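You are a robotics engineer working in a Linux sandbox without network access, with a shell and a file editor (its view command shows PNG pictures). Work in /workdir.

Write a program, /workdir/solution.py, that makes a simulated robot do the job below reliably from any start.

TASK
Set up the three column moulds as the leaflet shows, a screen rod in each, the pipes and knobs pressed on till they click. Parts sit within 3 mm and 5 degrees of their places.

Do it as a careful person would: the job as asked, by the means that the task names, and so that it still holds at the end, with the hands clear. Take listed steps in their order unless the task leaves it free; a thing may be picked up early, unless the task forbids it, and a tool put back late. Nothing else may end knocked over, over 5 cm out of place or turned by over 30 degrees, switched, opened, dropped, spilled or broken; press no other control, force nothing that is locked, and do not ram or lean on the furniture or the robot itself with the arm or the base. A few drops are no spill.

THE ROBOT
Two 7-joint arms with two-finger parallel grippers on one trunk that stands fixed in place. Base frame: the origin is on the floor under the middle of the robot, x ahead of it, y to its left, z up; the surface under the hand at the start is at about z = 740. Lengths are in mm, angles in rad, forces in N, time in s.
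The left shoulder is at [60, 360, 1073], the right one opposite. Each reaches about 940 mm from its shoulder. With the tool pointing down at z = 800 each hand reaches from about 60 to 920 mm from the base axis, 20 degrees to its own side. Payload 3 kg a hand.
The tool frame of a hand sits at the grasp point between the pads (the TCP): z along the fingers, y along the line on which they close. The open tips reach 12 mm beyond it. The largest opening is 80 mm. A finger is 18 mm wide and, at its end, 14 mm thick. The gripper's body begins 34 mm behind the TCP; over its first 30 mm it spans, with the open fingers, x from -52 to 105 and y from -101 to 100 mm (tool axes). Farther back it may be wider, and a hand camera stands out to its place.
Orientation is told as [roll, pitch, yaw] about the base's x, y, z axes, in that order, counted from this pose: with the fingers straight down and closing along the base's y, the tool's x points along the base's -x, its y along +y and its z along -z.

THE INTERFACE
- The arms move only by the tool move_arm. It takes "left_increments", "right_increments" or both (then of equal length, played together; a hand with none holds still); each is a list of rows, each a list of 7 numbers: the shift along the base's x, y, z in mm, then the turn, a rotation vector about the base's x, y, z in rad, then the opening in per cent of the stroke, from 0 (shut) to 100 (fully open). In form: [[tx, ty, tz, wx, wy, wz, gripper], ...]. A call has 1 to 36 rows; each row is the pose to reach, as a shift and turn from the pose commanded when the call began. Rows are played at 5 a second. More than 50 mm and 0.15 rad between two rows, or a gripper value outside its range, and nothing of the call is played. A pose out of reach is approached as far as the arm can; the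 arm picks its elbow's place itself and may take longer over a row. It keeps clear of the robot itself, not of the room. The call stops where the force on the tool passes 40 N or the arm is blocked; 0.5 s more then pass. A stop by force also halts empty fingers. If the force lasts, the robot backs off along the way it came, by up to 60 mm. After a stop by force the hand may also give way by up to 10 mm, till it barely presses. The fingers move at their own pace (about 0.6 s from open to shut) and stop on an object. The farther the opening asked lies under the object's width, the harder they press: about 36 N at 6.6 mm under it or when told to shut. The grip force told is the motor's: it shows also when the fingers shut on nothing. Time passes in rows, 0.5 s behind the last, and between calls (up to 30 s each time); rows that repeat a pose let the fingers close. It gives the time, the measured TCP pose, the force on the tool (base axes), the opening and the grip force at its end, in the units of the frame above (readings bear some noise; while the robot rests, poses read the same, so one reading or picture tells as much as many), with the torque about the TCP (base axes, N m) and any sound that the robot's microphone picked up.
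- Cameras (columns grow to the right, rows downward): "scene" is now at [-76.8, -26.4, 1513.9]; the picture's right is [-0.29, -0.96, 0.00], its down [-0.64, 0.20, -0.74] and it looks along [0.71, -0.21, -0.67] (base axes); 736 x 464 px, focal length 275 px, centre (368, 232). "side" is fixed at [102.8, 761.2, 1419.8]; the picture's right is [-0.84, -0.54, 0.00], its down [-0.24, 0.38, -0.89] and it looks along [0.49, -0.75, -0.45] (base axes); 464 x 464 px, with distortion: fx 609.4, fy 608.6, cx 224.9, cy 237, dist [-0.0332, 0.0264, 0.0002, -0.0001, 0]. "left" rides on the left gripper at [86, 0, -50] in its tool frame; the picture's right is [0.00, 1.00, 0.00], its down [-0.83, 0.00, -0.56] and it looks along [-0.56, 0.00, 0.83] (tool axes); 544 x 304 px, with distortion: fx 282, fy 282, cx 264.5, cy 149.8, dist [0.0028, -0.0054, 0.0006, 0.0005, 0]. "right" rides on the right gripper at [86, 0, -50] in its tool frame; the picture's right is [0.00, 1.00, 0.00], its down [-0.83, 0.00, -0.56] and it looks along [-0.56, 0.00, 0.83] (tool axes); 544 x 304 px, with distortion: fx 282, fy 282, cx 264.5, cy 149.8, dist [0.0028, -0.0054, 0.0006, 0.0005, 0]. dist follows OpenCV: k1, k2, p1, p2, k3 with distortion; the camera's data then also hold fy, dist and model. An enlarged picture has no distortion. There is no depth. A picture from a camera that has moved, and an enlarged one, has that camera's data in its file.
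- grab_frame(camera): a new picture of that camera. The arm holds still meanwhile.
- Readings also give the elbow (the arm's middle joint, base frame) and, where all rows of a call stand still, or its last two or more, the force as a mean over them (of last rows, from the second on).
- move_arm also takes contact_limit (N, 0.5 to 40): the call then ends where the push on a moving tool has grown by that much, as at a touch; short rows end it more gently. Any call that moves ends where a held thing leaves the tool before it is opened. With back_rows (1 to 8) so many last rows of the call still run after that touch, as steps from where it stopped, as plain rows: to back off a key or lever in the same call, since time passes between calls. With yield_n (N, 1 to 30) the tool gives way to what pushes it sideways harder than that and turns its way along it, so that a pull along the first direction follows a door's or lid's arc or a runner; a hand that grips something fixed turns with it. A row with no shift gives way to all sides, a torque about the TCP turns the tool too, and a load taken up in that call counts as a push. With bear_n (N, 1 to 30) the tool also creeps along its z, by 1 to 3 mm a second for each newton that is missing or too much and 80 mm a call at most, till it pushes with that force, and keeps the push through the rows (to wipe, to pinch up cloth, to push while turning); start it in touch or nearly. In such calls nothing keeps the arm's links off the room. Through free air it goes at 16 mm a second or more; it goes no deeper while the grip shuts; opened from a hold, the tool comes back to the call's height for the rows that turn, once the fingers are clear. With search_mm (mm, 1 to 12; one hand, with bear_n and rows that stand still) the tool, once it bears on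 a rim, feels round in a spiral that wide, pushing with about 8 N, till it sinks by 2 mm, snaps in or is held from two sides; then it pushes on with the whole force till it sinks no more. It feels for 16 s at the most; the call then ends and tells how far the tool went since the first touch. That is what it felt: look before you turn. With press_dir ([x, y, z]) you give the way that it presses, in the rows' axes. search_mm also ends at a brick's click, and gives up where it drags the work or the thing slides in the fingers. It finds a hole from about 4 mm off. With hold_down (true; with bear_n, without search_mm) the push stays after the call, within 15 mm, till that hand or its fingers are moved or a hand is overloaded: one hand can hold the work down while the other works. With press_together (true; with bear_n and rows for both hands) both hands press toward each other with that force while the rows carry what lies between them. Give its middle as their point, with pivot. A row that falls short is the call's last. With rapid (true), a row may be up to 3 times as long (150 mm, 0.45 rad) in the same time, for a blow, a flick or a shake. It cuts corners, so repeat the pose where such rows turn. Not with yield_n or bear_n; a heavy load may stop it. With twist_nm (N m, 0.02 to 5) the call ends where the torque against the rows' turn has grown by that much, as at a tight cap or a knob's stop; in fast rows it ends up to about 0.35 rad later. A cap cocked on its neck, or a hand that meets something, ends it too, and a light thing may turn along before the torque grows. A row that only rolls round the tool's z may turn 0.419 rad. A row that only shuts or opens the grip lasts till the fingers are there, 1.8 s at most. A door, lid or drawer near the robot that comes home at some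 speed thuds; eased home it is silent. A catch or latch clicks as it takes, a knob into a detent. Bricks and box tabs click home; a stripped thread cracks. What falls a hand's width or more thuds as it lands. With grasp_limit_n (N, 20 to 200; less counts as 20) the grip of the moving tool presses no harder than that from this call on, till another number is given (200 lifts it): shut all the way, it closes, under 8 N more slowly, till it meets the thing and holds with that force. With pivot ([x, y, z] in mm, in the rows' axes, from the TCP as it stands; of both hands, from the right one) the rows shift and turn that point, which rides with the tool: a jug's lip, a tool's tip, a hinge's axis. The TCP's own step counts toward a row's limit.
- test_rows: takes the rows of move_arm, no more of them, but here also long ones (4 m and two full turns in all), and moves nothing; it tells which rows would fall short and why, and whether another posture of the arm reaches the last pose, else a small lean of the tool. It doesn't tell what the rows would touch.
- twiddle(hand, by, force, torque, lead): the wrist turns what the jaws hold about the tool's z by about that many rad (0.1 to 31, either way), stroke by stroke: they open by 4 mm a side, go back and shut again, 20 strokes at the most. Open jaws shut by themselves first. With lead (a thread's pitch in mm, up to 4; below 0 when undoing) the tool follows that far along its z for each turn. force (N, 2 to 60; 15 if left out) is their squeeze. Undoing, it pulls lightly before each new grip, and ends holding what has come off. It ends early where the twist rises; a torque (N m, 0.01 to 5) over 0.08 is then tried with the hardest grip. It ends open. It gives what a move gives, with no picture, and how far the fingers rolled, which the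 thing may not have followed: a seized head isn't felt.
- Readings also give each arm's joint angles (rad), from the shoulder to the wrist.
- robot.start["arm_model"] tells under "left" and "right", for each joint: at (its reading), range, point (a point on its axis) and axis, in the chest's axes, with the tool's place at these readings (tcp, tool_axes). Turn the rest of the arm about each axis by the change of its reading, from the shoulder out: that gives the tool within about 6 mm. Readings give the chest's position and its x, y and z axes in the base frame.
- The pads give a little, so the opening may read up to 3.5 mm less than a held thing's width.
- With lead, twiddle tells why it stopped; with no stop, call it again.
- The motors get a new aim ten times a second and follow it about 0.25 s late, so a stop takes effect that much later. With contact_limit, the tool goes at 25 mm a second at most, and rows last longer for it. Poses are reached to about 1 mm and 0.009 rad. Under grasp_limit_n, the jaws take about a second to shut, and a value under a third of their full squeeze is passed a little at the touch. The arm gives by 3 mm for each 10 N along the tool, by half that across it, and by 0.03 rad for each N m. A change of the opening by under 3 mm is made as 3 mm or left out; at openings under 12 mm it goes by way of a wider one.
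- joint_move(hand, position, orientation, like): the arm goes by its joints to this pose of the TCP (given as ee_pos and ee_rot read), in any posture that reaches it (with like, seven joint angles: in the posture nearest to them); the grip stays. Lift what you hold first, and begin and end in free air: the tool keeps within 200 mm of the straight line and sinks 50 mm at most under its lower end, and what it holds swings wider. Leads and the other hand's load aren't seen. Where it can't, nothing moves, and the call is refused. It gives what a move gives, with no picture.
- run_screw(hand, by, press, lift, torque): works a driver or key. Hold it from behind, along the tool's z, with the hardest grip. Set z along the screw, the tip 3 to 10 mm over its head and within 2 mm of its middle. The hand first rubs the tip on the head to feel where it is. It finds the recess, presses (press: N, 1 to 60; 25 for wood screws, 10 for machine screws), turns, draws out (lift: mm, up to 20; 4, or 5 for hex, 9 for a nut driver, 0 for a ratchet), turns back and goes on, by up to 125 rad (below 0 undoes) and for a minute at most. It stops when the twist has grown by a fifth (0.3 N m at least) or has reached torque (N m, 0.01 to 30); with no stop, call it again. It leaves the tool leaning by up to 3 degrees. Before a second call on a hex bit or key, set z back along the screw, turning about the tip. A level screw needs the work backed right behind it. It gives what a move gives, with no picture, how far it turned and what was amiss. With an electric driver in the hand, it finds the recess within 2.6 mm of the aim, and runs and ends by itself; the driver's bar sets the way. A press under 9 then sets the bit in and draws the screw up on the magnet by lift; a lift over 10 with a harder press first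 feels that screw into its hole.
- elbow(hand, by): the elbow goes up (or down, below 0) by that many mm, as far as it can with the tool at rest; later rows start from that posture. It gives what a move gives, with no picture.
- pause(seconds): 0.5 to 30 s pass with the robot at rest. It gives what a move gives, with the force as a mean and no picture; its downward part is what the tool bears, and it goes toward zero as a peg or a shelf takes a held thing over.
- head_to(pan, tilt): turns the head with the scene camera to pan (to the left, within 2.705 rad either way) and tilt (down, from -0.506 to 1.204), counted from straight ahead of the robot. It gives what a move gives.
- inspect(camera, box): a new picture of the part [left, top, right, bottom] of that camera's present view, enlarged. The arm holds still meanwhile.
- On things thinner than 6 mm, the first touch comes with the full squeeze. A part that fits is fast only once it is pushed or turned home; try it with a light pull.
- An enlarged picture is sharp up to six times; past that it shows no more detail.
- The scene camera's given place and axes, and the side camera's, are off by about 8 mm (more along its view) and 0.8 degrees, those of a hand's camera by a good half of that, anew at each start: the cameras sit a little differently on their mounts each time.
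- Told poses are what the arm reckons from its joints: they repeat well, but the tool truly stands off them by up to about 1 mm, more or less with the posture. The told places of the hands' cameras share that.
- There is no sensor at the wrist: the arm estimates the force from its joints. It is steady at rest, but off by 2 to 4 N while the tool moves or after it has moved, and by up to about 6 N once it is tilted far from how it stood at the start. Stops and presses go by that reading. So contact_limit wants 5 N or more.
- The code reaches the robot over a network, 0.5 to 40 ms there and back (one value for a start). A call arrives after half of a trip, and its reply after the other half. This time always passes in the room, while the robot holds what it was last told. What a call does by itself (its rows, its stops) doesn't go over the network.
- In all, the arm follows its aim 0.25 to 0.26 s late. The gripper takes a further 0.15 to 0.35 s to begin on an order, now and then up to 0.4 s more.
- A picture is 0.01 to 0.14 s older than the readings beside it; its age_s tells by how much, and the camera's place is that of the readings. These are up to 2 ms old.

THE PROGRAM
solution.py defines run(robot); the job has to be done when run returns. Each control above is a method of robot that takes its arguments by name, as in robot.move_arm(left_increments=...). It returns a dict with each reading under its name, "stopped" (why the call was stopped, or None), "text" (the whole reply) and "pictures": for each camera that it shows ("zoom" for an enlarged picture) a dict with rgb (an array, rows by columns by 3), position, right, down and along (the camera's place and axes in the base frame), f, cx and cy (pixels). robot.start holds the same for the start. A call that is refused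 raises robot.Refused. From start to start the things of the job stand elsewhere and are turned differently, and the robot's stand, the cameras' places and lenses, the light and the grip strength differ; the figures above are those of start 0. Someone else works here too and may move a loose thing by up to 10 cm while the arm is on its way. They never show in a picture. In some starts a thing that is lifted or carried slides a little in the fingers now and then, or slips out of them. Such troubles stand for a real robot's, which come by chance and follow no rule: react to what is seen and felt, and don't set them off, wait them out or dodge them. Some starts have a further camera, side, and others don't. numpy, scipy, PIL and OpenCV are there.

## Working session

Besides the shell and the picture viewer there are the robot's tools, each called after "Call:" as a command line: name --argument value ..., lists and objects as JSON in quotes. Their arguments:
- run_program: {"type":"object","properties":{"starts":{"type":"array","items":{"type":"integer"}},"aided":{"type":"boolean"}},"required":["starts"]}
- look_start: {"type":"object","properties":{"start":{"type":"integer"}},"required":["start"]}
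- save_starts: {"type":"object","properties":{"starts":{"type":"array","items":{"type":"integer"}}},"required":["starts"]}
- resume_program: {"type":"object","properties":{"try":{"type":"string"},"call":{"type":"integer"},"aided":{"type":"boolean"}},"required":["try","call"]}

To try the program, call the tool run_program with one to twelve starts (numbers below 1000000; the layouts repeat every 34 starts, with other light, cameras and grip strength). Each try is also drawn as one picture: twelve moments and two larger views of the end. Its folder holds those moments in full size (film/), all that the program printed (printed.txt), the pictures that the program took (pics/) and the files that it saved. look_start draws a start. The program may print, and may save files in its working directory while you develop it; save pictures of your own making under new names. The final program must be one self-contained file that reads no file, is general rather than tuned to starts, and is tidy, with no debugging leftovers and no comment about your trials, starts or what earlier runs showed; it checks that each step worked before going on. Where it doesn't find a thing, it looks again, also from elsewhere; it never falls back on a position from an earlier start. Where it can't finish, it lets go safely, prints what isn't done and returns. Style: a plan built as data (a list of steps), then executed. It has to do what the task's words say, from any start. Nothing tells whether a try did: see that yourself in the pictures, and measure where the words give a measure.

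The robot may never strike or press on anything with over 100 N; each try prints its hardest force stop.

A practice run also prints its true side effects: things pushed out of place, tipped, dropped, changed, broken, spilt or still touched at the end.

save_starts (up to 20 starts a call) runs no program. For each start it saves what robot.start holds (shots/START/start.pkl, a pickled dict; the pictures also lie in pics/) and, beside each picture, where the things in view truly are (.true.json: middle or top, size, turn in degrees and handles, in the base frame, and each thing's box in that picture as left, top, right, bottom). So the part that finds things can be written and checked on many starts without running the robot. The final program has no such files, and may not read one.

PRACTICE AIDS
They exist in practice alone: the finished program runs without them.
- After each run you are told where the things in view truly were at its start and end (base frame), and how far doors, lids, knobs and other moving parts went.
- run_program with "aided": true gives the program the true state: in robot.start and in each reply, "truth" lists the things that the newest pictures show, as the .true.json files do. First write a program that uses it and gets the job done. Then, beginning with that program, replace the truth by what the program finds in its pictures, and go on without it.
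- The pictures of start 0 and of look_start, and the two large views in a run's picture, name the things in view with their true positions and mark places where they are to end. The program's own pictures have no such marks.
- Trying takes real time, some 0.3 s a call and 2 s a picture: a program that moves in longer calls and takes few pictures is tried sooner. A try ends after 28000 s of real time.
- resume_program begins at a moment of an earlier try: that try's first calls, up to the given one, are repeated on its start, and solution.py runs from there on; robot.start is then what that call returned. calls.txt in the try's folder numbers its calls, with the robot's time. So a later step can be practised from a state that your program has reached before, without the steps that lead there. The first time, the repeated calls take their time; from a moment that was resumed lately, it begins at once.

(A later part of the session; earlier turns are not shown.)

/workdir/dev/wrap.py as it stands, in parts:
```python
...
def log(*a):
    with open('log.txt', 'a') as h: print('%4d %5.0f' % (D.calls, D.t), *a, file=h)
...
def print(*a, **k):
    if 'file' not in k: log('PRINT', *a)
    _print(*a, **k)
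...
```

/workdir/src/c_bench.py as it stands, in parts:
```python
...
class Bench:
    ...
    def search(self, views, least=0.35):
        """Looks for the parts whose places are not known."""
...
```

```bash
cd /workdir && cat src/e_plan.py
```

```text
# ---------------------------------------------------------------- choosing grasps

# One carry: the part, taken at `source` by an arm whose tool has the pose `grip` in the part's
# frame, and brought to `goal`, which is either its place or a free spot on the bench.
Leg = namedtuple("Leg", "cost arm thing hold grip source goal final")
LEANS = (0.0, 0.17, -0.17, 0.32, -0.32, 0.47, -0.47, 0.6, -0.6)
STEEP_LEANS = (0.67, 0.74, 0.82)
FINE_LEANS = sorted(np.arange(-0.8375, 0.85, 0.025), key=abs)
ROLLS = (0.0, 0.2, -0.2, 0.35, -0.35, 0.5, -0.5)
LEAN_COST, CARRY_COST, STEEPEST, NEAR_SEAT = 40.0, 45.0, 1.3, 170.0


def grip_of(hold, lean):
    """The tool's pose in a standing part's frame."""
    tips = 12 * np.cos(lean) + 9 * abs(np.sin(lean))
    middle = shift(0, hold.y, hold.low + tips) @ spin(z=hold.yaw)
    return middle @ tool_pose(np.sign(lean) * hold.short, 0, 0, lean=lean)


def fallen_grips(part):
    """Yields the ways to take a fallen part so that leaning the hand turns it toward upright."""
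    shape, poses = part.shape, [part.pose]
    if shape is PIPE:
        poses.append(part.pose @ shift(z=shape.height) @ spin(y=np.pi))
    upside_down = tilt_of(part.pose) > 3.0
    for pose, hold, roll in product(poses, shape.waists, ROUND[::4] if upside_down else ROLLS):
        heading, tilt = np.arctan2(pose[1, 2], pose[0, 2]), tilt_of(pose)
        pose = shift(*place_of(pose)) @ spin(z=heading) @ spin(y=tilt) @ spin(z=roll)
        up = pose[2, :3] * (1, 0, 1)
        for lean, yaw in product(np.radians(range(-56, 57, 7)), (0, np.pi)):
            grip = shift(z=hold.low + 12) @ spin(y=-tilt) @ tool_pose(0, 0, 0, yaw, lean)
            lift = lift_off_bench(pose @ grip, opening_of(hold))
            grip = shift(*lift * up / (up @ up)) @ grip
            if (lift < (14 if upside_down else 8.5)
                    and box_gap(apply(inv(grip), shape.cloud), BODY) > 3):
                cost = LEAN_COST * tilt_of(pose @ grip @ DOWN) + 1.5 * lift
                yield cost + 15 * shape.waists.index(hold), pose, grip, hold


def opening_of(hold):
    return min(hold.width + 2 * hold.gap, WIDEST)


def cheapest(legs):
    return min(filter(None, legs), key=lambda leg: leg.cost, default=None)


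class Planner:
    """Finds the next carry that brings a part to its place, or nearer to it.

    For a part in a tight corner it tries more leans and higher holds, and leaves less room.
    """

    def __init__(self, bench, arms, tight=False):
        self.bench, self.arms, self.tight = bench, arms, tight
        self.least_gap = 0.1 if tight else 2.5

    def stance(self, arm, turns, pose, hold, grip, cloud, other_end=None):
        """The cost of the best way to hold a part at a pose, and the pose turned to suit it."""
        if norm(place_of(pose) - arm.shoulder) > STRETCH + FLANGE + 100:
            return None
        options = []
        for turn in turns:
            turned = pose @ spin(z=turn)
            tool = turned @ grip
            slack, (yaw, off) = arm.slack(tool), arm.yaw(tool)
            outward = yaw - np.arctan2(*(tool[:3, 3] - arm.shoulder)[1::-1])
            swing = 0.0 if other_end is None else yaw - arm.yaw(other_end @ grip)[0]
            if slack > 1.5 and off < YAW_PLAY and not self.bench.blocks(tool):
                options.append((0.4 * max(25 - slack, 0) + 2 * abs(outward) + swing ** 2, turned))
        best, near = None, cloud[norm(cloud[:, :2] - pose[:2, 3], axis=1) < 400]
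        for cost, turned in sorted(options, key=lambda option: option[0]):
            if best and cost > best[0]:
                break
            gap = arm.clearance(turned @ grip, opening_of(hold), near)
            cost += 0.04 * (FAR - gap) ** 2 + 4 * max(8 - gap, 0)
            if gap > self.least_gap and (best is None or cost < best[0]):
                best = cost, turned
        return best

    def puts(self, shape, seat):
        """The ways to hold a part in its place, the best first."""
        cloud, legs = self.bench.cloud(), []
        holds = [hold for hold in shape.holds if hold.final]
        for lean, arm, hold in product(LEANS, self.arms, holds):
            grip = grip_of(hold, lean)
            put = self.stance(arm, shape.turns, seat, hold, grip, cloud)
            if put:
                cost = put[0] + LEAN_COST * abs(lean) + 3 * holds.index(hold)
                legs.append(Leg(cost, arm, None, hold, grip, None, put[1], True))
        return sorted(legs, key=lambda leg: leg.cost)

    def direct(self, thing, pose, puts):
        """The best carry from a pose on the bench straight to the part's place."""
        cloud, best = self.bench.cloud([thing]), None
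        for put in puts:
            if best and put.cost > best.cost:
                break
            take = self.stance(put.arm, thing.shape.turns, pose, put.hold, put.grip, cloud,
                               put.goal)
            if take:
                leg = put._replace(cost=put.cost + take[0], thing=thing, source=take[1])
                best = cheapest([best, leg])
        return best

    def takes(self, thing, cloud):
        """The ways to pick a part up at all, the best first."""
        shape, legs = thing.shape, []
        if thing.fallen():
            turns, ways = [0.0], fallen_grips(thing)
        else:
            turns, leans, holds = shape.turns, LEANS + STEEP_LEANS, shape.holds
            if self.tight:
                leans = FINE_LEANS
                holds = [hold._replace(gap=7, low=hold.low + 2) for hold in holds]
            ways = [(LEAN_COST * abs(lean) + hold.short, thing.pose, grip_of(hold, lean), hold)
                    for lean, hold in product(leans, holds)]
        for (cost, pose, grip, hold), arm in product(ways, self.arms):
            cost += 10 * self.arms.index(arm)
            if legs and not thing.fallen() and cost > cheapest(legs).cost + 15:
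                continue
            take = self.stance(arm, turns, pose, hold, grip, cloud)
            if take:
                legs.append(Leg(cost + take[0], arm, thing, hold, grip, take[1], None, False))
        return sorted(legs, key=lambda leg: leg.cost)

    def spots(self, thing, tilt, cloud):
        """Free poses on the bench for a part at a tilt, the near and roomy ones first."""
        bench, shape, found = self.bench, thing.shape, []
        foot = apply(shape.lie(tilt), shape.cloud[::max(1, len(shape.cloud) // 80)]) * (1, 1, 0)
        if shape.round:
            foot = np.vstack([foot, circle(norm(foot, axis=1).max(), 0)])
        others, clutter = cKDTree(cloud[:, :2]), cKDTree(bench.clutter[:, :2])
        yaws = [0.0] if shape.round else np.radians([0, 30, -30, 60, -60, 90])
        for x, y, yaw in product(XS[::12], YS[::12], yaws):
            pose = shift(x, y, BENCH) @ spin(z=yaw)
            points = apply(pose, foot)
            if bench.holds(points, 20).all():
                room = min(tree.query(points[:, :2], distance_upper_bound=110)[0].min() - margin
                           for tree, margin in ((others, 0), (clutter, 25)))
                if room > 20:
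                    way = 0.1 * distance(pose, thing.pose) + 10 * abs(yaw)
                    found.append((way - min(room, 70), pose))
        return [pose for _, pose in sorted(found, key=lambda pair: pair[0])]

    def landings(self, take, tilt, spots, cloud):
        """Yields carries that leave a part at one of some spots, as low as the hand allows."""
        lie = take.thing.shape.lie(tilt)
        lie = shift(z=lift_off_bench(shift(z=BENCH) @ lie @ take.grip, opening_of(take.hold))) @ lie
        for k, spot in enumerate(spots):
            turns = take.thing.shape.turns
            if take.thing.fallen() and tilt == tilt_of(take.thing.pose):
                # A lying part is raised most easily when its top points to the shoulder.
                inward = np.arctan2(*(take.arm.shoulder - place_of(spot))[1::-1])
                turns = inward + np.linspace(-0.6, 0.6, 7)
            put = self.stance(take.arm, turns, spot, take.hold, lie @ take.grip, cloud,
                              take.source @ inv(lie))
            if put:
                cost = take.cost + put[0] + 0.03 * distance(spot, take.source)
                yield k, take._replace(cost=CARRY_COST + cost, goal=put[1] @ lie)

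    def relay(self, thing, worth):
        """The best carry to a free spot, given what it costs to go on from each spot."""
        cloud, legs, onward = self.bench.cloud([thing]), [], {}
        tilt = tilt_of(thing.pose) * thing.fallen()
        spots = self.spots(thing, tilt, cloud)
        for take in self.takes(thing, cloud)[:6]:
            for k, leg in self.landings(take, tilt, spots, cloud):
                if k not in onward:
                    onward[k] = worth(leg.goal)
                if onward[k] is not None:
                    legs.append(leg._replace(cost=leg.cost + onward[k]))
                if len(legs) >= 10:
                    break
            if legs:
                break
        return cheapest(legs)

    def tipping(self, part, takes, tilts):
        """The best carry that leaves a fallen part at one of some tilts."""
        cloud, options = self.bench.cloud([part]), []
        spots = {tilt: self.spots(part, tilt, cloud)[:60] for tilt in tilts}
        for take, tilt in product(takes, tilts):
            tool = shift(z=BENCH) @ part.shape.lie(tilt) @ take.grip
            lift, lean = lift_off_bench(tool, opening_of(take.hold)), tilt_of(tool @ DOWN)
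            if lift < 9 and lean < STEEPEST:
                options.append((take.cost + 100 * tilt + 2 * lift + LEAN_COST * lean ** 2,
                                take, tilt))
        for _, take, tilt in sorted(options, key=lambda option: option[0])[:40]:
            legs = [leg for _, leg in islice(self.landings(take, tilt, spots[tilt], cloud), 6)]
            for leg in sorted(legs, key=lambda leg: leg.cost)[:2]:
                if leg.arm.reaches([leg.source @ leg.grip, leg.goal @ leg.grip]):
                    return leg
        return None

    def righting(self, part):
        """The best carry that turns a fallen part upright, or else as near to that as can be."""
        shape, now = part.shape, tilt_of(part.pose)
        takes = self.takes(part, self.bench.cloud([part]))
        lower = [lie + over for lie in shape.lies for over in (0, 0.08)
                 if shape.sway < lie < now - 0.3]
        for tilts in (np.linspace(0, shape.sway, 4), lower, [now]):
            leg = self.tipping(part, takes, tilts)
            if leg:
                return leg
        return self.clear_way(part)

    def refuge(self, arm):
        """A free spot for the part that an arm holds."""
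        part, cloud = Thing(arm.load.shape, arm.pose() @ arm.held), self.bench.cloud()
        take = Leg(0.0, arm, part, arm.hold, inv(arm.held), part.pose, None, False)
        tilt = tilt_of(part.pose) * part.fallen()
        legs = self.landings(take, tilt, self.spots(part, tilt, cloud), cloud)
        best = cheapest(leg for _, leg in islice(legs, 10))
        if best is None:
            raise Stuck(f"there is no room to set the {part.shape.name} down")
        return best.goal

    def clear_way(self, part):
        """The best carry that takes another loose part out of the way of this one."""
        others = [other for other in self.bench.loose() if other is not part]

        def gap(take, other, pose):
            return take.arm.clearance(take.source @ take.grip, opening_of(take.hold),
                                      apply(pose, other.shape.cloud))

        def blockers(take):
            return [other for other in others if gap(take, other, other.pose) <= self.least_gap]

        takes = sorted(self.takes(part, self.bench.cloud(self.bench.loose())),
                       key=lambda take: take.cost + CARRY_COST * len(blockers(take)))
        for take in takes[:4]:
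            rest = take.cost + CARRY_COST * len(blockers(take))
            best = cheapest(self.relay(other, lambda spot: rest if gap(take, other, spot) > FAR - 1
                                       else None) for other in blockers(take))
            if best:
                return best
        return None

    def placing(self, parts, puts):
        """The best carry that takes one of some standing parts to its place, or nearer to it."""
        best = cheapest(self.direct(part, part.pose, puts) for part in parts)
        if best and best.cost < puts[0].cost + CARRY_COST:
            return best
        for part in parts:
            def onward(spot):
                leg = self.direct(part, spot, puts)
                return leg and leg.cost

            best = cheapest([best, self.relay(part, onward)])
        return best or cheapest(self.clear_way(part) for part in parts)

    def shut_in(self, shape, seat):
        """The loose parts that a hand could no longer get at with a part in this seat."""
        now = self.bench.cloud(self.bench.loose())
        then = np.vstack([now, apply(seat, shape.cloud)])
        return [part for part in self.bench.loose() if distance(part.pose, seat) < NEAR_SEAT
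                and not self.takes(part, then) and self.takes(part, now)]

    def next_leg(self, shape, seat):
        puts, footprint = self.puts(shape, seat), cKDTree(apply(seat, shape.cloud)[:, :2])

        def gap(part):
            return footprint.query(part.cloud()[:, :2])[0].min()

        def take_away(part):
            return self.relay(part, lambda spot: 0 if distance(spot, seat) > NEAR_SEAT else None)

        nearest, parts = min(self.bench.loose(), key=gap, default=None), self.bench.loose(shape)
        if nearest and (not puts or gap(nearest) < 3):
            return take_away(nearest)
        standing, leg = [part for part in parts if not part.fallen()], None
        for part in self.shut_in(shape, seat):
            leg = leg or (self.placing([part], puts) if part in standing
                          else take_away(part) or self.clear_way(part))
        leg = leg or self.placing(standing, puts)
        for part in filter(Thing.fallen, parts):
            leg = leg or self.righting(part)
        return leg
```

```bash
cd /workdir && cat src/f_job.py
```

```text
# ---------------------------------------------------------------- the job

# A step sets one part at `y` along the base, with its foot `seat` above the base's foot. The part
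# slides in over the last `entry` mm, round or into its `guide`; it is let go `drop` above its
# seat, after being pressed on if it `snaps`.
Step = namedtuple("Step", "shape y seat entry guide drop snaps")
PLAN = ([Step(BUNG, y, 8, 10, BASE, 0, False) for y in SOCKETS]
        + [Step(PIPE, y, 30, 12, BUNG, 0, True) for y in SOCKETS]
        + [Step(YOKE, 0, 90, 50, PIPE, 5, False)]
        + [Step(ROD, y, 42, 98, PIPE, 0, False) for y in SOCKETS]
        + [Step(LID, y, 132, 52, PIPE, 0, False) for y in SOCKETS]
        + [Step(KNOB, y, 172, 12, LID, 0, True) for y in SOCKETS])

# Tool poses as x, y, z, yaw and lean: in the robot's frame to park and to find the base, and from
# the base's foot to calibrate a camera and to look over the bench.
PARKING = {"right": (500, -480, 1080), "left": (450, 430, 1100)}
LOOKOUTS = [(590, y, 1060) for y in (-320, -60, -580, 120)]
CLOSE_UPS = [(-25, -10, 220), (-35, -35, 230, 1.3), (-105, -10, 190, 0, -0.35),
             (-35, 15, 230, -1.3)]
SURVEY = [(-65, -250, 300), (-235, -270, 320), (-235, -10, 320), (-235, 250, 320),
          (-185, 430, 310), (-95, 220, 310)]
SECOND_SURVEY = [(-40, 290, 290, 0.5), (-130, 100, 270, 0.8), (-130, 0, 270, -0.8),
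                 (-60, -330, 290, -0.5), (-330, -330, 300), (-330, -50, 300), (-330, 250, 300)]
INSPECTION = (-75, 0, 200)
LEFT_SURVEY = [(-225, 370, 310, -0.6), (-145, 350, 260, -1.2)]
IN_HAND = (1.2, 1.2, 3, 0.01, 0.06, 0.04)
# Where a part is aimed, along the hand's x and y, after each time that it would not go in.
RETRIES = ((0, 0), (1.2, 0), (-1.2, 0), (0, 0), (0, 1.2), (0, -1.2))
# The yoke's way over the pipes' rims: toward the robot, along the base, height and tilt.
THREADING = ((6, 0, 7, 0.2), (6, 0, 1.5, 0.2), (-3.5, 0, 1.5, 0.2), (-3.5, 2, 1.5, 0.2),
             (-3.5, -2, 1.5, 0.2), (-3.5, 0, 1.5, 0.2), (-3, 0, -5, 0), (0, 0, -8, 0))
LINED_UP, ATTEMPTS = 3, 14


def sits(part, seat):
    off = norm(part.middle() - Thing(part.shape, seat).middle())
    return off < 3 and tilt_of(part.pose) < np.radians(5)


class Job:
    def __init__(self, robot):
        self.right, self.left = self.arms = Arm(robot, "right"), Arm(robot, "left")
        self.bench = self.origin = self.focus = None
        self.placed, self.clicked, self.rechecked, self.misses = {}, set(), set(), Counter()

    # -- getting to know the bench

    def park(self, arm):
        goal = tool_pose(*PARKING[arm.side])
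        if not np.allclose(arm.aim, goal, atol=5):
            arm.travel(goal, self.bench)
        if arm.twist() > 0.3:
            arm.untwist()

    def keep_posture(self, arm):
        if arm.twist() > 0.95:
            self.park(arm)

    def look_from(self, arm, origin, station, points=None):
        goal = arm.within_reach(origin @ tool_pose(*station), 5)
        self.keep_posture(arm)
        for _ in range(4 if self.bench else 0):
            if not arm.passes(goal, WIDEST, self.bench.cloud()):
                goal = arm.within_reach(shift(z=25) @ goal, 5)
        arm.travel(goal, self.bench, WIDEST)
        return arm.look(points)

    def find_base(self):
        for lookout in LOOKOUTS:
            self.right.travel(tool_pose(*lookout), None, WIDEST)
            view = self.right.look()
            for pose in candidates(view, BASE, [], most=3):
                trial = Thing(BASE, pose)
                fit([view], [trial], [], (10, 10, 8, 0, 0, 0.05), (12, 8, 5, 3, 2, 1.5))
                if view.match(trial, []).merit > 0.3:
                    return Thing(BASE, pose)
        raise Stuck("the base plate was not found")

    def survey(self):
        """Finds the base, calibrates the right camera on it, and finds all else on the bench."""
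        self.park(self.left)
        self.park(self.right)
        base = self.find_base()
        self.origin = self.focus = shift(*place_of(base.pose))
        close = [self.look_from(self.right, self.origin, station, base.cloud())
                 for station in CLOSE_UPS]
        views = [self.look_from(self.right, self.origin, station) for station in SURVEY]
        fit(close, [base], [], (10, 10, 0, 0, 0, 0.05), (12, 10, 8, 6, 4),
            camera_spread=(8, 8, 8, 0, 0, 0))
        fit(close + views, [base], [], (3, 3, 0, 0, 0, 0.02), (4, 3, 2, 1, 0.7, 0.5, 0.5),
            camera_spread=(4, 4, 4, 0.01, 0.01, 0.01))
        self.bench = Bench(base)
        self.bench.search(views, least=0.7)
        self.bench.find_edges(views)
        self.right.wall = self.bench.right_end()
        self.bench.search(views)
        views += self.search_bench()
        self.bench.map_clutter(views)

    def examine(self, *suspects):
        """Looks closely and from three sides at what may be a part, to tell how it lies."""
        arm, views = self.right, []
        cloud = np.vstack([suspect.cloud()[::9] for suspect in suspects])
        x, y, _ = middle = suspects[0].middle()
        origin = shift(x, y, max(cloud[:, 2].max() - 110, BENCH))
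        outward = np.arctan2(*(middle - arm.shoulder)[1::-1])
        round_it = np.vstack([cloud + step for step in cuboid(*[(-22, 22)] * 3)])
        self.park(self.left)
        for turn in (-0.8, 0, 0.8):
            with suppress(Trouble):
                views.append(self.look_from(arm, origin @ spin(z=outward + turn), INSPECTION,
                                            round_it))
        if views:
            self.bench.identify(views, list(suspects))

    def search_seats(self, within=np.inf):
        """Looks for missing parts in and over the open seats, where they may have dropped."""
        steps = [step for step in PLAN if step not in self.placed and self.guides(step)]
        for step in sorted(steps, key=lambda step: distance(self.seat(step), self.focus)):
            seat = self.seat(step)
            if self.bench.missing(step.shape) and distance(seat, self.focus) < within:
                self.examine(*(Thing(step.shape, shift(z=height) @ seat)
                               for height in np.linspace(0, step.entry, step.entry // 9 + 1)))

    def search_bench(self):
        """Looks from one station after another till the place of every part is known."""
        bench, views = self.bench, []
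        stations = sorted(SURVEY, key=lambda station: distance(
            self.origin @ shift(station[0] + 130, station[1]), self.focus)) + SECOND_SURVEY
        for station in stations:
            if not any(map(bench.missing, KIT)):
                break
            self.park(self.left)
            try:
                view = self.look_from(self.right, self.origin, station)
            except Trouble:
                continue
            views.append(view)
            bench.confirm([view], bench.loose())
            for shape in filter(bench.missing, KIT):
                for suspect in bench.suspects(view, shape)[:3]:
                    if bench.missing(shape) and bench.has_room(suspect):
                        self.examine(suspect)
        return views

    def find_missing(self):
        """Finds the parts that were moved or dropped, and counts those in their seats as placed."""
        self.search_seats(within=50)
        self.search_bench()
        self.search_seats()
        for step, part in product(PLAN, self.bench.loose()):
            if (part.shape is step.shape and step not in self.placed
                    and (step in self.clicked or not step.snaps) and sits(part, self.seat(step))):
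                part.pose, part.seated, self.placed[step] = self.seat(step), True, part

    def recheck(self):
        """Looks over the bench from other sides, in case something was mistaken before."""
        self.park(self.left)
        views = []
        for station in SECOND_SURVEY:
            with suppress(Trouble):
                views.append(self.look_from(self.right, self.origin, station))
        self.bench.confirm(views, self.bench.loose())
        self.bench.map_clutter(views)
        self.bench.blocked.clear()

    def calibrate_left(self):
        """Makes the left camera agree with what the right one has found."""
        views = [self.look_from(self.left, self.origin, station) for station in LEFT_SURVEY]
        things = [Thing(thing.shape, thing.pose) for thing in self.bench.things
                  if thing.shape in (BASE, BUNG, PIPE)]
        fit(views, things, things, (0.7, 0.7, 0.3, 0, 0, 0.003), (12, 10, 7, 5, 3, 2, 1.5, 1),
            camera_spread=(4, 4, 4, 0.01, 0.01, 0.01))

    # -- taking and setting down

    def sight(self, leg, things):
        """Makes sure that a part is still there, and tells the tool's pose for taking it."""
        bench, view = self.bench, leg.arm.look()
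        known = len(bench.things)
        bench.confirm([view], things)
        match = view.match(leg.thing, bench.things)
        if leg.thing in bench.things and match.seen > 0.2 and match.share < 0.5:
            bench.things.remove(leg.thing)
        if len(bench.things) < known:
            raise Trouble("a part is not where it was")
        return leg.thing.pose @ leg.grip

    def fetch(self, leg):
        arm, part, bench = leg.arm, leg.thing, self.bench
        part.pose = leg.source
        self.park(self.left if arm is self.right else self.right)
        if arm.camera.bench is None:
            self.calibrate_left()
        self.keep_posture(arm)
        bench.blocked.append(leg.source @ leg.grip)
        arm.travel(arm.cruising(leg.source @ leg.grip), bench, opening_of(leg.hold))
        grasp = self.sight(leg, bench.loose())
        if arm.clearance(grasp, arm.opening, bench.cloud([part])) <= 0:
            raise Trouble(f"there is no room for the hand at the {part.shape.name}")
        above = part.cloud()[:, 2].max() + 24 - arm.lowest(grasp)
        if above + 10 < arm.aim[2, 3] - grasp[2, 3]:
            arm.go(shift(z=above) @ grasp)
            grasp = self.sight(leg, [part])
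        arm.nudge(shift(z=above) @ grasp)
        untouched = arm.lower(arm.pose()[2, 3] - grasp[2, 3])
        if untouched and norm(place_of(arm.pose()) - place_of(grasp)) > 1.5:
            arm.nudge(grasp)
        if arm.pose()[2, 3] > grasp[2, 3] + 3:
            raise Trouble(f"the hand did not get down to the {part.shape.name}")
        arm.set_opening(0)
        bench.things.remove(part)
        if not arm.grips(leg.hold):
            arm.set_opening(opening_of(leg.hold))
            raise Trouble(f"the fingers missed the {part.shape.name}")
        bench.blocked.pop()
        held = inv(arm.pose()) @ grasp @ inv(leg.grip)
        held[1, 3] = inv(leg.grip)[1, 3]
        arm.load, arm.hold, arm.held = part, leg.hold, held

    def study_load(self, arm, view):
        """Measures how the part lies between the fingers, where it may have slid or swung."""
        shape, trials = arm.load.shape, []
        axes = shift(*place_of(view.tool)) @ spin(z=heading_of(view.tool))
        slides = np.arange(0, arm.leeway(), 6)
        for slips, enough in (([(0, 0)], 0.8), (product(slides, [0]), 0.6),
                              (product(slides, (-0.3, -0.15, 0.15, 0.3)), 0.5)):
            for slide, swing in slips:
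                part = Thing(shape, axes @ spin(y=swing) @ shift(z=-slide) @ inv(axes)
                             @ view.tool @ arm.held)
                fit([view], [part], [], IN_HAND, (4, 3, 2.5, 1.5, 0.8, 0.5, 0.4), frame=axes)
                match = view.match(part, [])
                trials.append((match.share - 0.008 * slide - 0.3 * abs(swing), match, part))
            _, match, part = max(trials, key=lambda trial: trial[0])
            if match.share > enough or match.seen < 0.2:
                break
        else:
            raise Trouble(f"the {shape.name} does not show between the fingers")
        arm.held = inv(view.tool) @ part.pose
        return part

    def let_go(self, arm, pose):
        part = arm.load
        arm.set_opening(opening_of(arm.hold))
        part.pose, arm.load = pose, None
        self.bench.things.append(part)
        clear = part.cloud()[:, 2].max() + 20 - arm.lowest(arm.aim)
        arm.go(arm.cruising(shift(z=clear) @ arm.aim))

    def set_down(self, arm, spot, doubtful=False):
        """Leaves a part on the bench; if there is doubt about how it then lies, it is examined."""
        part, hover = arm.load, shift(z=25 + min(arm.leeway(), 36)) @ spot @ inv(arm.held)
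        arm.travel(arm.within_reach(hover), self.bench)
        with suppress(Trouble):
            self.study_load(arm, arm.look(apply(arm.pose() @ arm.held, part.shape.cloud)))
        arm.nudge(shift(z=12) @ spot @ inv(arm.held))
        arm.lower(arm.load_above(spot) + 0.5)
        if arm.load_above(spot) > 6:
            raise Trouble(f"the {part.shape.name} touched something above the bench")
        self.let_go(arm, spot)
        if doubtful:
            self.focus = spot
            self.bench.things.remove(part)
            self.examine(part)

    # -- putting in place

    def seat(self, step):
        return self.bench.base.pose @ shift(0, step.y, step.seat)

    def guides(self, step):
        if step.guide is BASE:
            return [self.bench.base]
        return [thing for other, thing in self.placed.items() if other.shape is step.guide
                and (step.shape is YOKE or other.y == step.y)]

    def check_grip(self, arm, step, seat):
        """Makes sure that the part, as it now lies between the fingers, can still be put in."""
        tool = shift(z=step.drop) @ seat @ inv(arm.held)
        slid = place_of(inv(arm.held))[2] - place_of(grip_of(arm.hold, tilt_of(tool @ DOWN)))[2]
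        if (tilt_of(arm.pose() @ arm.held) > 0.12 or step.snaps and slid > 6 or arm.slack(tool) < 0
                or arm.clearance(tool, opening_of(arm.hold), self.bench.cloud()) < 0.5):
            raise Trouble(f"the {step.shape.name} has shifted in the fingers")

    def take_aim(self, arm, step, seat):
        """Looks at the part and its guides together, and tells where its seat truly is."""
        guides = [Thing(guide.shape, guide.pose) for guide in self.guides(step)]
        foot = step.shape.cloud[step.shape.cloud[:, 2] < 35]
        view = arm.look(np.vstack([apply(arm.pose() @ arm.held, foot),
                                   apply(shift(z=step.entry) @ seat, foot[foot[:, 2] < 5]),
                                   apply(seat @ shift(z=step.entry * (step.guide is PIPE)),
                                         circle(32, 0))]))
        part = self.study_load(arm, view)
        self.check_grip(arm, step, seat)
        others = [thing for thing in self.bench.things if thing not in self.guides(step)]
        fit([view], guides, [part, *guides, *others], (1.5, 1.5, 0.4, 0, 0, 0.002),
            (3, 2, 1.2, 0.7, 0.5, 0.4))
        moves = [apply(new.pose @ inv(old.pose), place_of(seat)) - place_of(seat)
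                 for new, old in zip(guides, self.guides(step))
                 if view.match(new, [part, *guides, *others]).share > 0.5]
        return shift(*np.mean(moves or [np.zeros(3)], axis=0)) @ seat

    def line_up(self, arm, mouth):
        """Brings the part down to just above its mouth, taking out what the readings show amiss."""
        arm.nudge(shift(z=16) @ mouth @ inv(arm.held), contact_limit=12)
        for height in (10, 6, LINED_UP):
            arm.move(*place_of(mouth) + (0, 0, height) - place_of(arm.pose() @ arm.held),
                     contact_limit=12)

    def thread(self, arm, mouth):
        """Dips the yoke's near side past the pipes' rims and draws the pipes into its rings."""
        near = np.sign((arm.shoulder - place_of(mouth)) @ mouth[:3, 0])
        tool = shift(z=-LINED_UP) @ inv(mouth) @ arm.aim
        marks = [arm.aim] + [mouth @ shift(near * x, y, z) @ spin(y=near * tilt) @ tool
                             for x, y, z, tilt in THREADING]
        arm.play([pose for start, end in zip(marks, marks[1:])
                  for pose in arm.sweep(start, end, pace=2.5)[1:] + [end]], contact_limit=14)
        arm.check_load()
        return arm.load_above(mouth) < THREADING[-1][2] + 1.8

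    def enter(self, arm, step, goal):
        """Lowers the part from its mouth to its seat; tells whether it went in."""
        if step.shape is not YOKE or self.thread(arm, shift(z=step.entry) @ goal):
            arm.lower(arm.load_above(goal) - (step.drop or -1.5))
            if arm.load_above(goal) < step.drop + (5 if step.snaps else 2.5):
                return True
        arm.move(z=step.entry + 22 - arm.load_above(goal))
        return False

    def install(self, arm, step, seat):
        name = step.shape.name
        hover = step.entry + max(26, arm.leeway() + 10)
        arm.travel(arm.within_reach(shift(z=hover) @ seat @ inv(arm.held)), self.bench)
        arm.snapped = False
        for _ in range(4):
            goal = self.take_aim(arm, step, seat)
            aside = arm.aim[:3, :2] @ RETRIES[self.misses[step] % len(RETRIES)]
            self.line_up(arm, shift(*aside[:2], step.entry) @ goal)
            if self.enter(arm, step, goal):
                break
            self.misses[step] += 1
        else:
            raise Trouble(f"the {name} would not go in")
        if step.snaps:
            arm.press()
            if not arm.snapped:
                raise Trouble(f"the {name} did not click")
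            self.clicked.add(step)
            arm.move(*(place_of(goal) - place_of(arm.pose() @ arm.held))[:2])
        part = arm.load
        self.let_go(arm, seat)
        self.check_seat(arm, part)
        part.seated, self.placed[step] = True, part

    def check_seat(self, arm, part):
        """Looks whether a part sits in its place; if it does not seem to, it counts as missing."""
        view, trial = arm.look(part.cloud()), Thing(part.shape, part.pose)
        others = [thing for thing in self.bench.things if thing is not part]
        fit([view], [trial], others, (1.5, 1.5, 1, 0.02, 0.02, 0.01), (3, 2, 1.2, 0.7, 0.5))
        match = view.match(trial, others, metal=bool(part.shape.metal))
        if match.seen > 0.1 and not (match.share > 0.5 and sits(trial, part.pose)):
            self.bench.things.remove(part)
            raise Trouble(f"the {part.shape.name} does not show in its place")

    # -- working through the plan

    def free_hands(self):
        for arm in self.arms:
            if arm.load:
                self.set_down(arm, Planner(self.bench, self.arms).refuge(arm), doubtful=True)

    def advance(self, step):
        """Makes the one carry that brings a step nearest to being done."""
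        release = shift(z=step.drop) @ self.seat(step)
        leg = (Planner(self.bench, self.arms).next_leg(step.shape, release)
               or Planner(self.bench, self.arms, tight=True).next_leg(step.shape, release))
        if leg is None:
            reason = f"no {step.shape.name} was found within reach"
            if step in self.rechecked:
                raise Stuck(reason)
            self.rechecked.add(step)
            self.recheck()
            raise Trouble(reason)
        try:
            self.fetch(leg)
            if leg.final:
                self.install(leg.arm, step, shift(z=-step.drop) @ leg.goal)
            else:
                self.set_down(leg.arm, leg.goal, doubtful=leg.thing.fallen())
        except Trouble:
            self.focus = leg.arm.pose()
            raise

    def perform(self, step):
        for _ in range(ATTEMPTS):
            try:
                self.free_hands()
                self.find_missing()
                if step not in self.placed:
                    self.advance(step)
            except Trouble as trouble:
                print(f"Trying again, as {trouble}.")
            if step in self.placed:
                return
        raise Stuck(f"the {step.shape.name} could not be put in its place")

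    def withdraw(self):
        """Sets down what is still held and takes the hands away."""
        for arm in self.arms:
            with suppress(Trouble, Stuck):
                self.free_hands()
            with suppress(Trouble):
                if arm.load:
                    arm.lower(arm.lowest(arm.pose()) - BENCH)
                    self.let_go(arm, arm.pose() @ arm.held)
            with suppress(Trouble):
                self.park(arm)


def run(robot):
    job = Job(robot)
    try:
        job.survey()
        for step in PLAN:
            job.perform(step)
    except (Trouble, Stuck) as reason:
        print(f"Giving up, as {reason}.")
    job.withdraw()
    for step in PLAN:
        if step not in job.placed:
            print(f"Not done: the {step.shape.name} at {step.y:+.0f} mm along the base.")
```

```bash
cd /workdir && grep -H "UNTWIST\|SHUT IN" runs/041_*/log.txt | cut -c1-220 | head -50; echo; grep -n -B25 -A12 "would not go in" runs/041_start139/log.txt | cut -c1-220 | head -80
```

```text
runs/041_start136/log.txt:   3     6    UNTWIST right [-0.76 -0.31  0.47  2.35  0.16  1.08 -0.39] > [-0.29 -0.28  0.02  2.35  0.01  1.06 -0.27] tool moved [ 0.2 -0.2 -0.4]
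runs/041_start136/log.txt: 349   543    UNTWIST right [-1.09 -0.4   0.76  2.35  0.31  1.1  -0.51] > [-0.29 -0.28  0.02  2.36  0.01  1.06 -0.27] tool moved [ 0.2  0.3 -0.3]
runs/041_start227/log.txt:   2     4    UNTWIST left [ 0.38 -0.56 -0.49  2.48 -0.27  1.18  0.06] > [-0.21 -0.49  0.03  2.48  0.02  1.15 -0.19] tool moved [ 0.2 -0.4  0.3]
runs/041_start227/log.txt:   4    10    UNTWIST right [-0.67 -0.3   0.37  2.36  0.12  1.07 -0.37] > [-0.33 -0.28  0.06  2.36  0.02  1.07 -0.28] tool moved [-0.1  0.3  0.2]
runs/041_start227/log.txt:  64   132    UNTWIST right [-0.78 -0.32  0.47  2.36  0.17  1.07 -0.4 ] > [-0.29 -0.28  0.02  2.36  0.01  1.06 -0.27] tool moved [0.1 0.2 0.2]
runs/041_start232/log.txt:  79   141    UNTWIST left [ 0.24 -0.53 -0.38  2.48 -0.2   1.16 -0.  ] > [-0.21 -0.49  0.03  2.49  0.01  1.15 -0.19] tool moved [ 0.2 -0.3  0. ]
runs/041_start26/log.txt:   3     6    UNTWIST right [-0.77 -0.32  0.48  2.35  0.16  1.08 -0.39] > [-0.27 -0.28  0.01  2.36  0.    1.06 -0.26] tool moved [ 0.   0.1 -0.3]
runs/041_start27/log.txt:  75   124    SHUT IN [('pipe', array([ 894.54, -188.26]))]
runs/041_start28/log.txt:   2     4    UNTWIST left [ 0.23 -0.52 -0.36  2.48 -0.19  1.16 -0.01] > [-0.21 -0.49  0.03  2.48  0.02  1.15 -0.19] tool moved [-0.1  0.   0.3]
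runs/041_start28/log.txt:  62   109    UNTWIST right [-0.7  -0.3   0.41  2.35  0.14  1.08 -0.38] > [-0.28 -0.28  0.02  2.35  0.01  1.07 -0.27] tool moved [0.2 0.3 0.2]
runs/041_start28/log.txt: 371   569    UNTWIST right [-0.62 -0.3   0.34  2.36  0.12  1.07 -0.35] > [-0.29 -0.28  0.02  2.36  0.01  1.07 -0.27] tool moved [ 0.  -0.2  0.2]

33-  71   124    held [ 0.11 -0.23 -0.14] [-8.  3.  2.] w 42.6 grip 30.2 q [ 0.17  1.49  0.59  0.71 -0.66  0.47 -3.19]
34-  73   129    inhand [-0.15  0.68 -0.64] [3. 7. 1.] 0.60 1.00 true[600.0, 8.0, 792.0] tilt 0 d=[-0.23  0.5  -0.84]
35-  75   131    lower True F [-0.5  1.5  1.4] tcp [599.8   6.7 779.1] w 42.6
36-  75   131    let go F [-0.5  1.5  1.4] tcp [599.8   6.7 779.1] w 42.6
37-  77   135 fetch right bung [600.   8.] lean 0.32 hold 44 0.0 final cost 37
38-  81   146    sight [-0.38 -1.33] 1.00 1.00 true[600.0, 7.0, 757.0] tilt 0 d=[-0.38 -0.33  0.  ]
39-  83   148    sight [-0.24  0.21] 1.00 0.97 true[600.0, 7.0, 757.0] tilt 0 d=[-0.63 -0.12  0.  ]
40-  85   151    lower True F [1.8 0.4 0.2] tcp [599.6   7.2 777.5] w 61.8
41-  86   153    held [ 0.66  0.18 -0.44] [4. 1. 2.] w 42.6 grip 29.5 q [ 0.34  0.93  0.37  1.44 -0.47  1.16 -0.17]
42-  88   160    inhand [ 0.35  0.25 -0.19] [2. 2. 0.] 0.59 0.97 true[826.0, -390.0, 801.0] tilt 0 d=[-0.53 -0.48 -0.19]
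43-  88   160    aim [ 3.17 -0.44 -0.  ] ['0.32 0.59']
44-  92   164    lined F [ 1.7  0.5 -1.6] foot [ 0.28 -0.01 12.81] tilt 3 w 42.6
45-  94   166    lower False F [ 1.3  0.1 -0.4] foot [-0.12 -0.21 10.01] tilt 3 w 42.6
46-  96   167    inhand [-0.48  0.23 -0.03] [ 5.  5. -1.] 0.55 1.00 true[828.0, -390.0, 796.0] tilt 0 d=[-0.58 -0.6   0.18]
47-  96   167    aim [ 3.08 -0.38 -0.03] ['0.28 0.66']
48- 100   171    lined F [ 2.2  0.  -1.9] foot [ 0.79 -0.87 13.01] tilt 3 w 42.6
49- 102   173    lower False F [ 1.3 -1.2  0.8] foot [ 0.49 -0.87  9.91] tilt 3 w 42.6
50- 104   174    inhand [0.5  0.04 0.24] [-4. -5. -0.] 0.55 1.00 true[829.0, -391.0, 797.0] tilt 0 d=[-0.71 -0.16 -0.37]
51- 104   174    aim [ 3.45 -0.15 -0.05] ['0.29 0.66']
52- 108   178    lined F [ 1.5  0.  -1. ] foot [-0.11  0.87 12.87] tilt 5 w 42.6
53- 110   180    lower False F [ 1.6 -1.2 -0.5] foot [-0.31  0.57  9.77] tilt 5 w 42.6
54- 112   181    inhand [-0.35 -0.3   0.04] [-3. -3. -0.] 0.56 0.99 true[828.0, -390.0, 797.0] tilt 1 d=[-1.02  0.31 -0.04]
55- 112   181    aim [ 2.94 -0.27 -0.02] ['0.30 0.64']
56- 116   185    lined F [ 0.7  0.1 -0.6] foot [ 0.09 -0.11 12.28] tilt 1 w 42.6
57- 118   187    lower False F [ 0.6  0.2 -1.1] foot [-0.13 -0.09  9.98] tilt 3 w 42.6
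58: 119   188 PRINT Trying again, as the bung would not go in.
59- 121   195    inhand [0.13 0.15 0.18] [-3.  3.  0.] 0.58 1.00 true[649.0, -304.0, 792.0] tilt 0 d=[-0.17 -0.2   0.03]
60- 123   198    lower True F [ 3.8 -0.9  1.4] tcp [ 648.  -303.8  777.7] w 42.6
61- 123   198    let go F [ 3.8 -0.9  1.4] tcp [ 648.  -303.8  777.7] w 42.6
62- 131   210    identify bung True [ 648.22 -303.85  757.  ] tilt 0 head 0 rate 0.96 3 true[649.0, -304.0, 757.0] tilt 0 d=[-0.78  0.15  0.  ] cpu 4
63- 131   210 fetch right bung [ 648.22 -303.85] lean 0.32 hold 44 0.0 final cost 32
64- 133   219    sight [ 0.32 -0.39] 0.95 0.94 true[649.0, -304.0, 757.0] tilt 0 d=[-0.46 -0.24  0.  ]
65- 135   222    sight [0.04 0.12] 0.92 0.99 true[649.0, -304.0, 757.0] tilt 0 d=[-0.42 -0.12  0.  ]
66- 137   225    lower True F [ 0.4  0.  -1.5] tcp [ 649.1 -303.7  778.2] w 62.1
67- 138   226    held [ 0.27 -0.07 -0.01] [-3.  1. -4.] w 42.6 grip 29.6 q [ 0.29  0.61 -0.2   2.11 -0.56  0.32  1.57]
68- 140   231    inhand [0.38 0.05 0.41] [ 2.  0. -2.] 0.65 1.00 true[825.0, -390.0, 801.0] tilt 0 d=[ 0.09 -0.19  0.11]
69- 140   231    aim [ 0.16 -0.17  0.33] ['0.42 0.97']
70- 144   235    lined F [ 1.1 -0.5 -1.9] foot [ 0.77  0.87 12.79] tilt 5 w 42.6
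```

```bash
cd /workdir && cat > /tmp/aim.py <<'EOF'
import re,glob,numpy as np,collections
rows=collections.defaultdict(list)
for d in sorted(glob.glob('runs/0[234]*_start*/log.txt')):
    if int(d.split('/')[1][:3])<27: continue
    part=None
    for l in open(d):
        m=re.search(r'fetch (\w+) (\w+)',l)
        if m: part=m.group(2)
        m=re.search(r' aim \[(.*?)\] \[(.*)\]',l)
        if m:
            s=np.array(m.group(1).split(),float)
            sh=[tuple(map(float,x.split())) for x in re.findall(r"'(.*?)'",m.group(2))]
            rows[part].append((np.linalg.norm(s[:2]),min(x[1] for x in sh) if sh else -1,min(x[0] for x in sh) if sh else -1,d.split('/')[1],s))
for p,r in rows.items():
    a=np.array([x[:3] for x in r])
    print(p,len(r),'shift pct',np.percentile(a[:,0],[50,90,99,100]).round(2),'share pct',np.percentile(a[:,1],[0,1,5,10,50]).round(2))
    for x in sorted(r,key=lambda x:-x[0])[:8]: print('   ',np.round(x[:3],2),x[3],x[4])
    print('   low share:')
    for x in sorted(r,key=lambda x:x[1])[:8]: print('   ',np.round(x[:3],2),x[3],x[4])
EOF
python /tmp/aim.py; ls runs/041_start139 | grep -E "v00(88|96)|v0140"
```

```text
bung 122 shift pct [0.37 0.95 3.18 3.45] share pct [0.33 0.4  0.66 0.83 0.96]
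    [3.45 0.66 0.29] 041_start139 [ 3.45 -0.15 -0.05]
    [3.2  0.59 0.32] 041_start139 [ 3.17 -0.44 -0.  ]
    [3.1  0.66 0.28] 041_start139 [ 3.08 -0.38 -0.03]
    [2.95 0.64 0.3 ] 041_start139 [ 2.94 -0.27 -0.02]
    [1.35 0.98 0.47] 033_start27 [-0.4  -1.29 -0.35]
    [1.34 1.   0.21] 027_start69 [-0.84  1.05 -0.07]
    [1.31 0.95 0.43] 033_start27 [-0.72 -1.09 -0.16]
    [1.16 0.98 0.42] 031_start72 [ 1.11 -0.33 -0.33]
   low share:
    [0.   0.33 0.31] 031_start78 [0. 0. 0.]
    [0.   0.39 0.26] 031_start78 [0. 0. 0.]
    [0.   0.44 0.19] 041_start28 [0. 0. 0.]
    [1.05 0.54 0.18] 027_start40 [-0.55 -0.9   0.03]
    [3.2  0.59 0.32] 041_start139 [ 3.17 -0.44 -0.  ]
    [2.95 0.64 0.3 ] 041_start139 [ 2.94 -0.27 -0.02]
    [3.1  0.66 0.28] 041_start139 [ 3.08 -0.38 -0.03]
    [3.45 0.66 0.29] 041_start139 [ 3.45 -0.15 -0.05]
pipe 101 shift pct [0.6  1.15 1.45 1.8 ] share pct [0.93 0.94 0.95 0.95 0.99]
    [1.8  1.   0.45] 031_start74 [1.28 1.26 0.13]
    [1.45 0.99 0.62] 027_start69 [-1.44  0.2   0.  ]
    [1.45 1.   0.43] 031_start86 [1.09 0.95 0.11]
    [1.36 0.98 0.6 ] 027_start73 [-1.35  0.14 -0.05]
    [1.33 1.   0.42] 041_start110 [ 1.33 -0.05  0.01]
    [1.25 0.95 0.59] 027_start37 [ 0.93 -0.84  0.09]
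    [1.19 1.   0.62] 027_start40 [-1.13 -0.36  0.07]
    [1.16 0.98 0.58] 027_start37 [ 0.89 -0.75  0.11]
   low share:
    [1.07 0.93 0.6 ] 027_start82 [-1.02  0.33  0.09]
    [0.32 0.94 0.6 ] 027_start82 [ 0.13 -0.29  0.12]
    [1.25 0.95 0.59] 027_start37 [ 0.93 -0.84  0.09]
    [0.43 0.95 0.62] 027_start45 [0.41 0.13 0.1 ]
    [0.29 0.95 0.58] 027_start46 [ 0.22 -0.19  0.06]
    [0.21 0.95 0.6 ] 027_start68 [ 0.08 -0.19  0.07]
    [0.99 0.95 0.61] 031_start86 [ 0.4  -0.91  0.05]
    [1.12 0.95 0.62] 033_start27 [ 0.18 -1.11  0.08]
yoke 34 shift pct [0.6  1.3  1.64 1.75] share pct [0.3  0.31 0.34 0.42 0.65]
    [1.75 0.59 0.26] 031_start71 [-0.56 -1.66  0.08]
    [1.42 0.53 0.22] 027_start47 [-1.06  0.95  0.2 ]
    [1.41 0.52 0.23] 028_start47 [-1.08  0.91  0.2 ]
    [1.31 0.42 0.27] 027_start37 [ 0.72 -1.1   0.12]
    [1.27 0.73 0.26] 027_start68 [-0.74 -1.03  0.12]
    [1.19 0.78 0.26] 027_start45 [-0.61 -1.02  0.13]
    [1.1  0.84 0.24] 031_start72 [ 0.82 -0.73  0.18]
    [1.03 0.74 0.25] 041_start139 [-0.72 -0.74  0.23]
   low share:
    [0.52 0.3  0.27] 027_start43 [ 0.27 -0.44  0.04]
    [0.44 0.33 0.27] 031_start83 [-0.35 -0.26  0.16]
    [0.54 0.34 0.26] 033_start26 [ 0.3  -0.45  0.13]
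    [1.31 0.42 0.27] 027_start37 [ 0.72 -1.1   0.12]
    [0.22 0.43 0.23] 041_start229 [-0.16 -0.15  0.25]
    [0.6  0.49 0.25] 041_start26 [-0.39 -0.46  0.03]
    [1.41 0.52 0.23] 028_start47 [-1.08  0.91  0.2 ]
    [0.16 0.52 0.27] 041_start227 [-0.12 -0.11  0.07]
rod 101 shift pct [0.79 1.31 1.52 1.9 ] share pct [0.93 0.94 0.95 0.96 0.98]
    [1.9  1.   0.42] 027_start69 [-1.89  0.17 -0.27]
    [1.52 0.98 0.44] 041_start139 [-1.3  -0.79 -0.05]
    [1.52 1.   0.41] 027_start68 [-1.5   0.23 -0.2 ]
    [1.49 1.   0.42] 027_start69 [-1.49  0.07 -0.28]
    [1.48 0.99 0.43] 027_start69 [-1.39  0.51 -0.28]
    [1.39 1.   0.41] 027_start68 [-1.35 -0.33 -0.1 ]
    [1.38 0.97 0.42] 041_start26 [-1.34 -0.34 -0.15]
    [1.35 0.98 0.47] 041_start232 [-1.34  0.14  0.08]
   low share:
    [1.12 0.93 0.41] 041_start229 [-1.11  0.17 -0.01]
    [0.7  0.94 0.45] 027_start82 [0.4  0.57 0.19]
    [1.25 0.95 0.43] 027_start40 [-1.21 -0.32  0.06]
    [0.61 0.95 0.43] 027_start46 [-0.36 -0.49  0.07]
    [0.24 0.95 0.42] 027_start47 [ 0.23 -0.05  0.28]
    [0.97 0.95 0.42] 027_start47 [-0.41  0.88  0.16]
    [0.93 0.95 0.41] 031_start76 [-0.92 -0.15 -0.04]
    [0.56 0.95 0.46] 031_start84 [-0.52  0.2   0.2 ]
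lid 99 shift pct [0.66 1.04 1.6  2.14] share pct [0.85 0.89 0.93 0.95 0.99]
    [2.14 0.96 0.43] 027_start69 [-2.13  0.25 -0.16]
    [1.59 0.94 0.49] 031_start86 [ 0.62 -1.46  0.02]
    [1.4  0.98 0.39] 027_start82 [-0.53  1.3   0.05]
    [1.36 0.95 0.38] 041_start110 [-0.75 -1.13 -0.1 ]
    [1.26 1.   0.27] 031_start85 [0.96 0.82 0.12]
    [1.22 1.   0.29] 031_start71 [-0.2  -1.2  -0.07]
    [1.21 1.   0.45] 027_start69 [-1.16  0.36 -0.16]
    [1.2  1.   0.38] 027_start73 [-0.62  1.03 -0.12]
   low share:
    [0.82 0.85 0.47] 031_start76 [-0.41  0.71  0.04]
    [0.81 0.89 0.39] 031_start86 [-0.01 -0.81  0.01]
    [0.78 0.89 0.4 ] 033_start26 [ 0.64 -0.45  0.09]
    [0.83 0.9  0.39] 031_start76 [-0.41 -0.72 -0.03]
    [0.31 0.91 0.41] 041_start229 [-0.31 -0.05  0.01]
    [1.   0.93 0.51] 041_start229 [-0.86  0.52 -0.  ]
    [0.78 0.93 0.36] 041_start26 [-0.77 -0.14 -0.05]
    [0.3  0.94 0.39] 027_start73 [-0.12 -0.28 -0.02]
knob 99 shift pct [0.86 1.44 1.96 2.44] share pct [0.93 0.94 0.95 0.96 0.98]
    [2.44 0.99 0.81] 027_start69 [-2.44 -0.04 -0.8 ]
    [1.95 0.94 0.83] 027_start73 [-1.41  1.35 -0.11]
    [1.88 0.98 0.8 ] 031_start71 [-0.86 -1.67 -0.29]
    [1.78 0.93 0.81] 027_start68 [ 0.07 -1.78 -0.19]
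    [1.71 0.98 0.8 ] 027_start73 [-0.73  1.55  0.08]
    [1.65 0.99 0.85] 031_start78 [ 1.15 -1.18  0.01]
    [1.6  0.98 0.85] 031_start87 [-0.48  1.53  0.  ]
    [1.47 0.98 0.84] 031_start78 [-0.32  1.43 -0.01]
   low share:
    [1.78 0.93 0.81] 027_start68 [ 0.07 -1.78 -0.19]
    [1.95 0.94 0.83] 027_start73 [-1.41  1.35 -0.11]
    [1.19 0.94 0.79] 031_start71 [-0.92 -0.76 -0.36]
    [0.55 0.94 0.83] 041_start136 [ 0.5   0.22 -0.17]
    [0.91 0.95 0.81] 027_start68 [-0.62 -0.67 -0.16]
    [0.48 0.95 0.77] 027_start73 [ 0.48  0.03 -0.16]
    [0.86 0.95 0.79] 027_start82 [ 0.16  0.85 -0.14]
    [1.44 0.95 0.79] 031_start72 [-1.3  -0.63 -0.64]
v0088_aim.jpg
v0096_aim.jpg
v0140_aim.jpg
```

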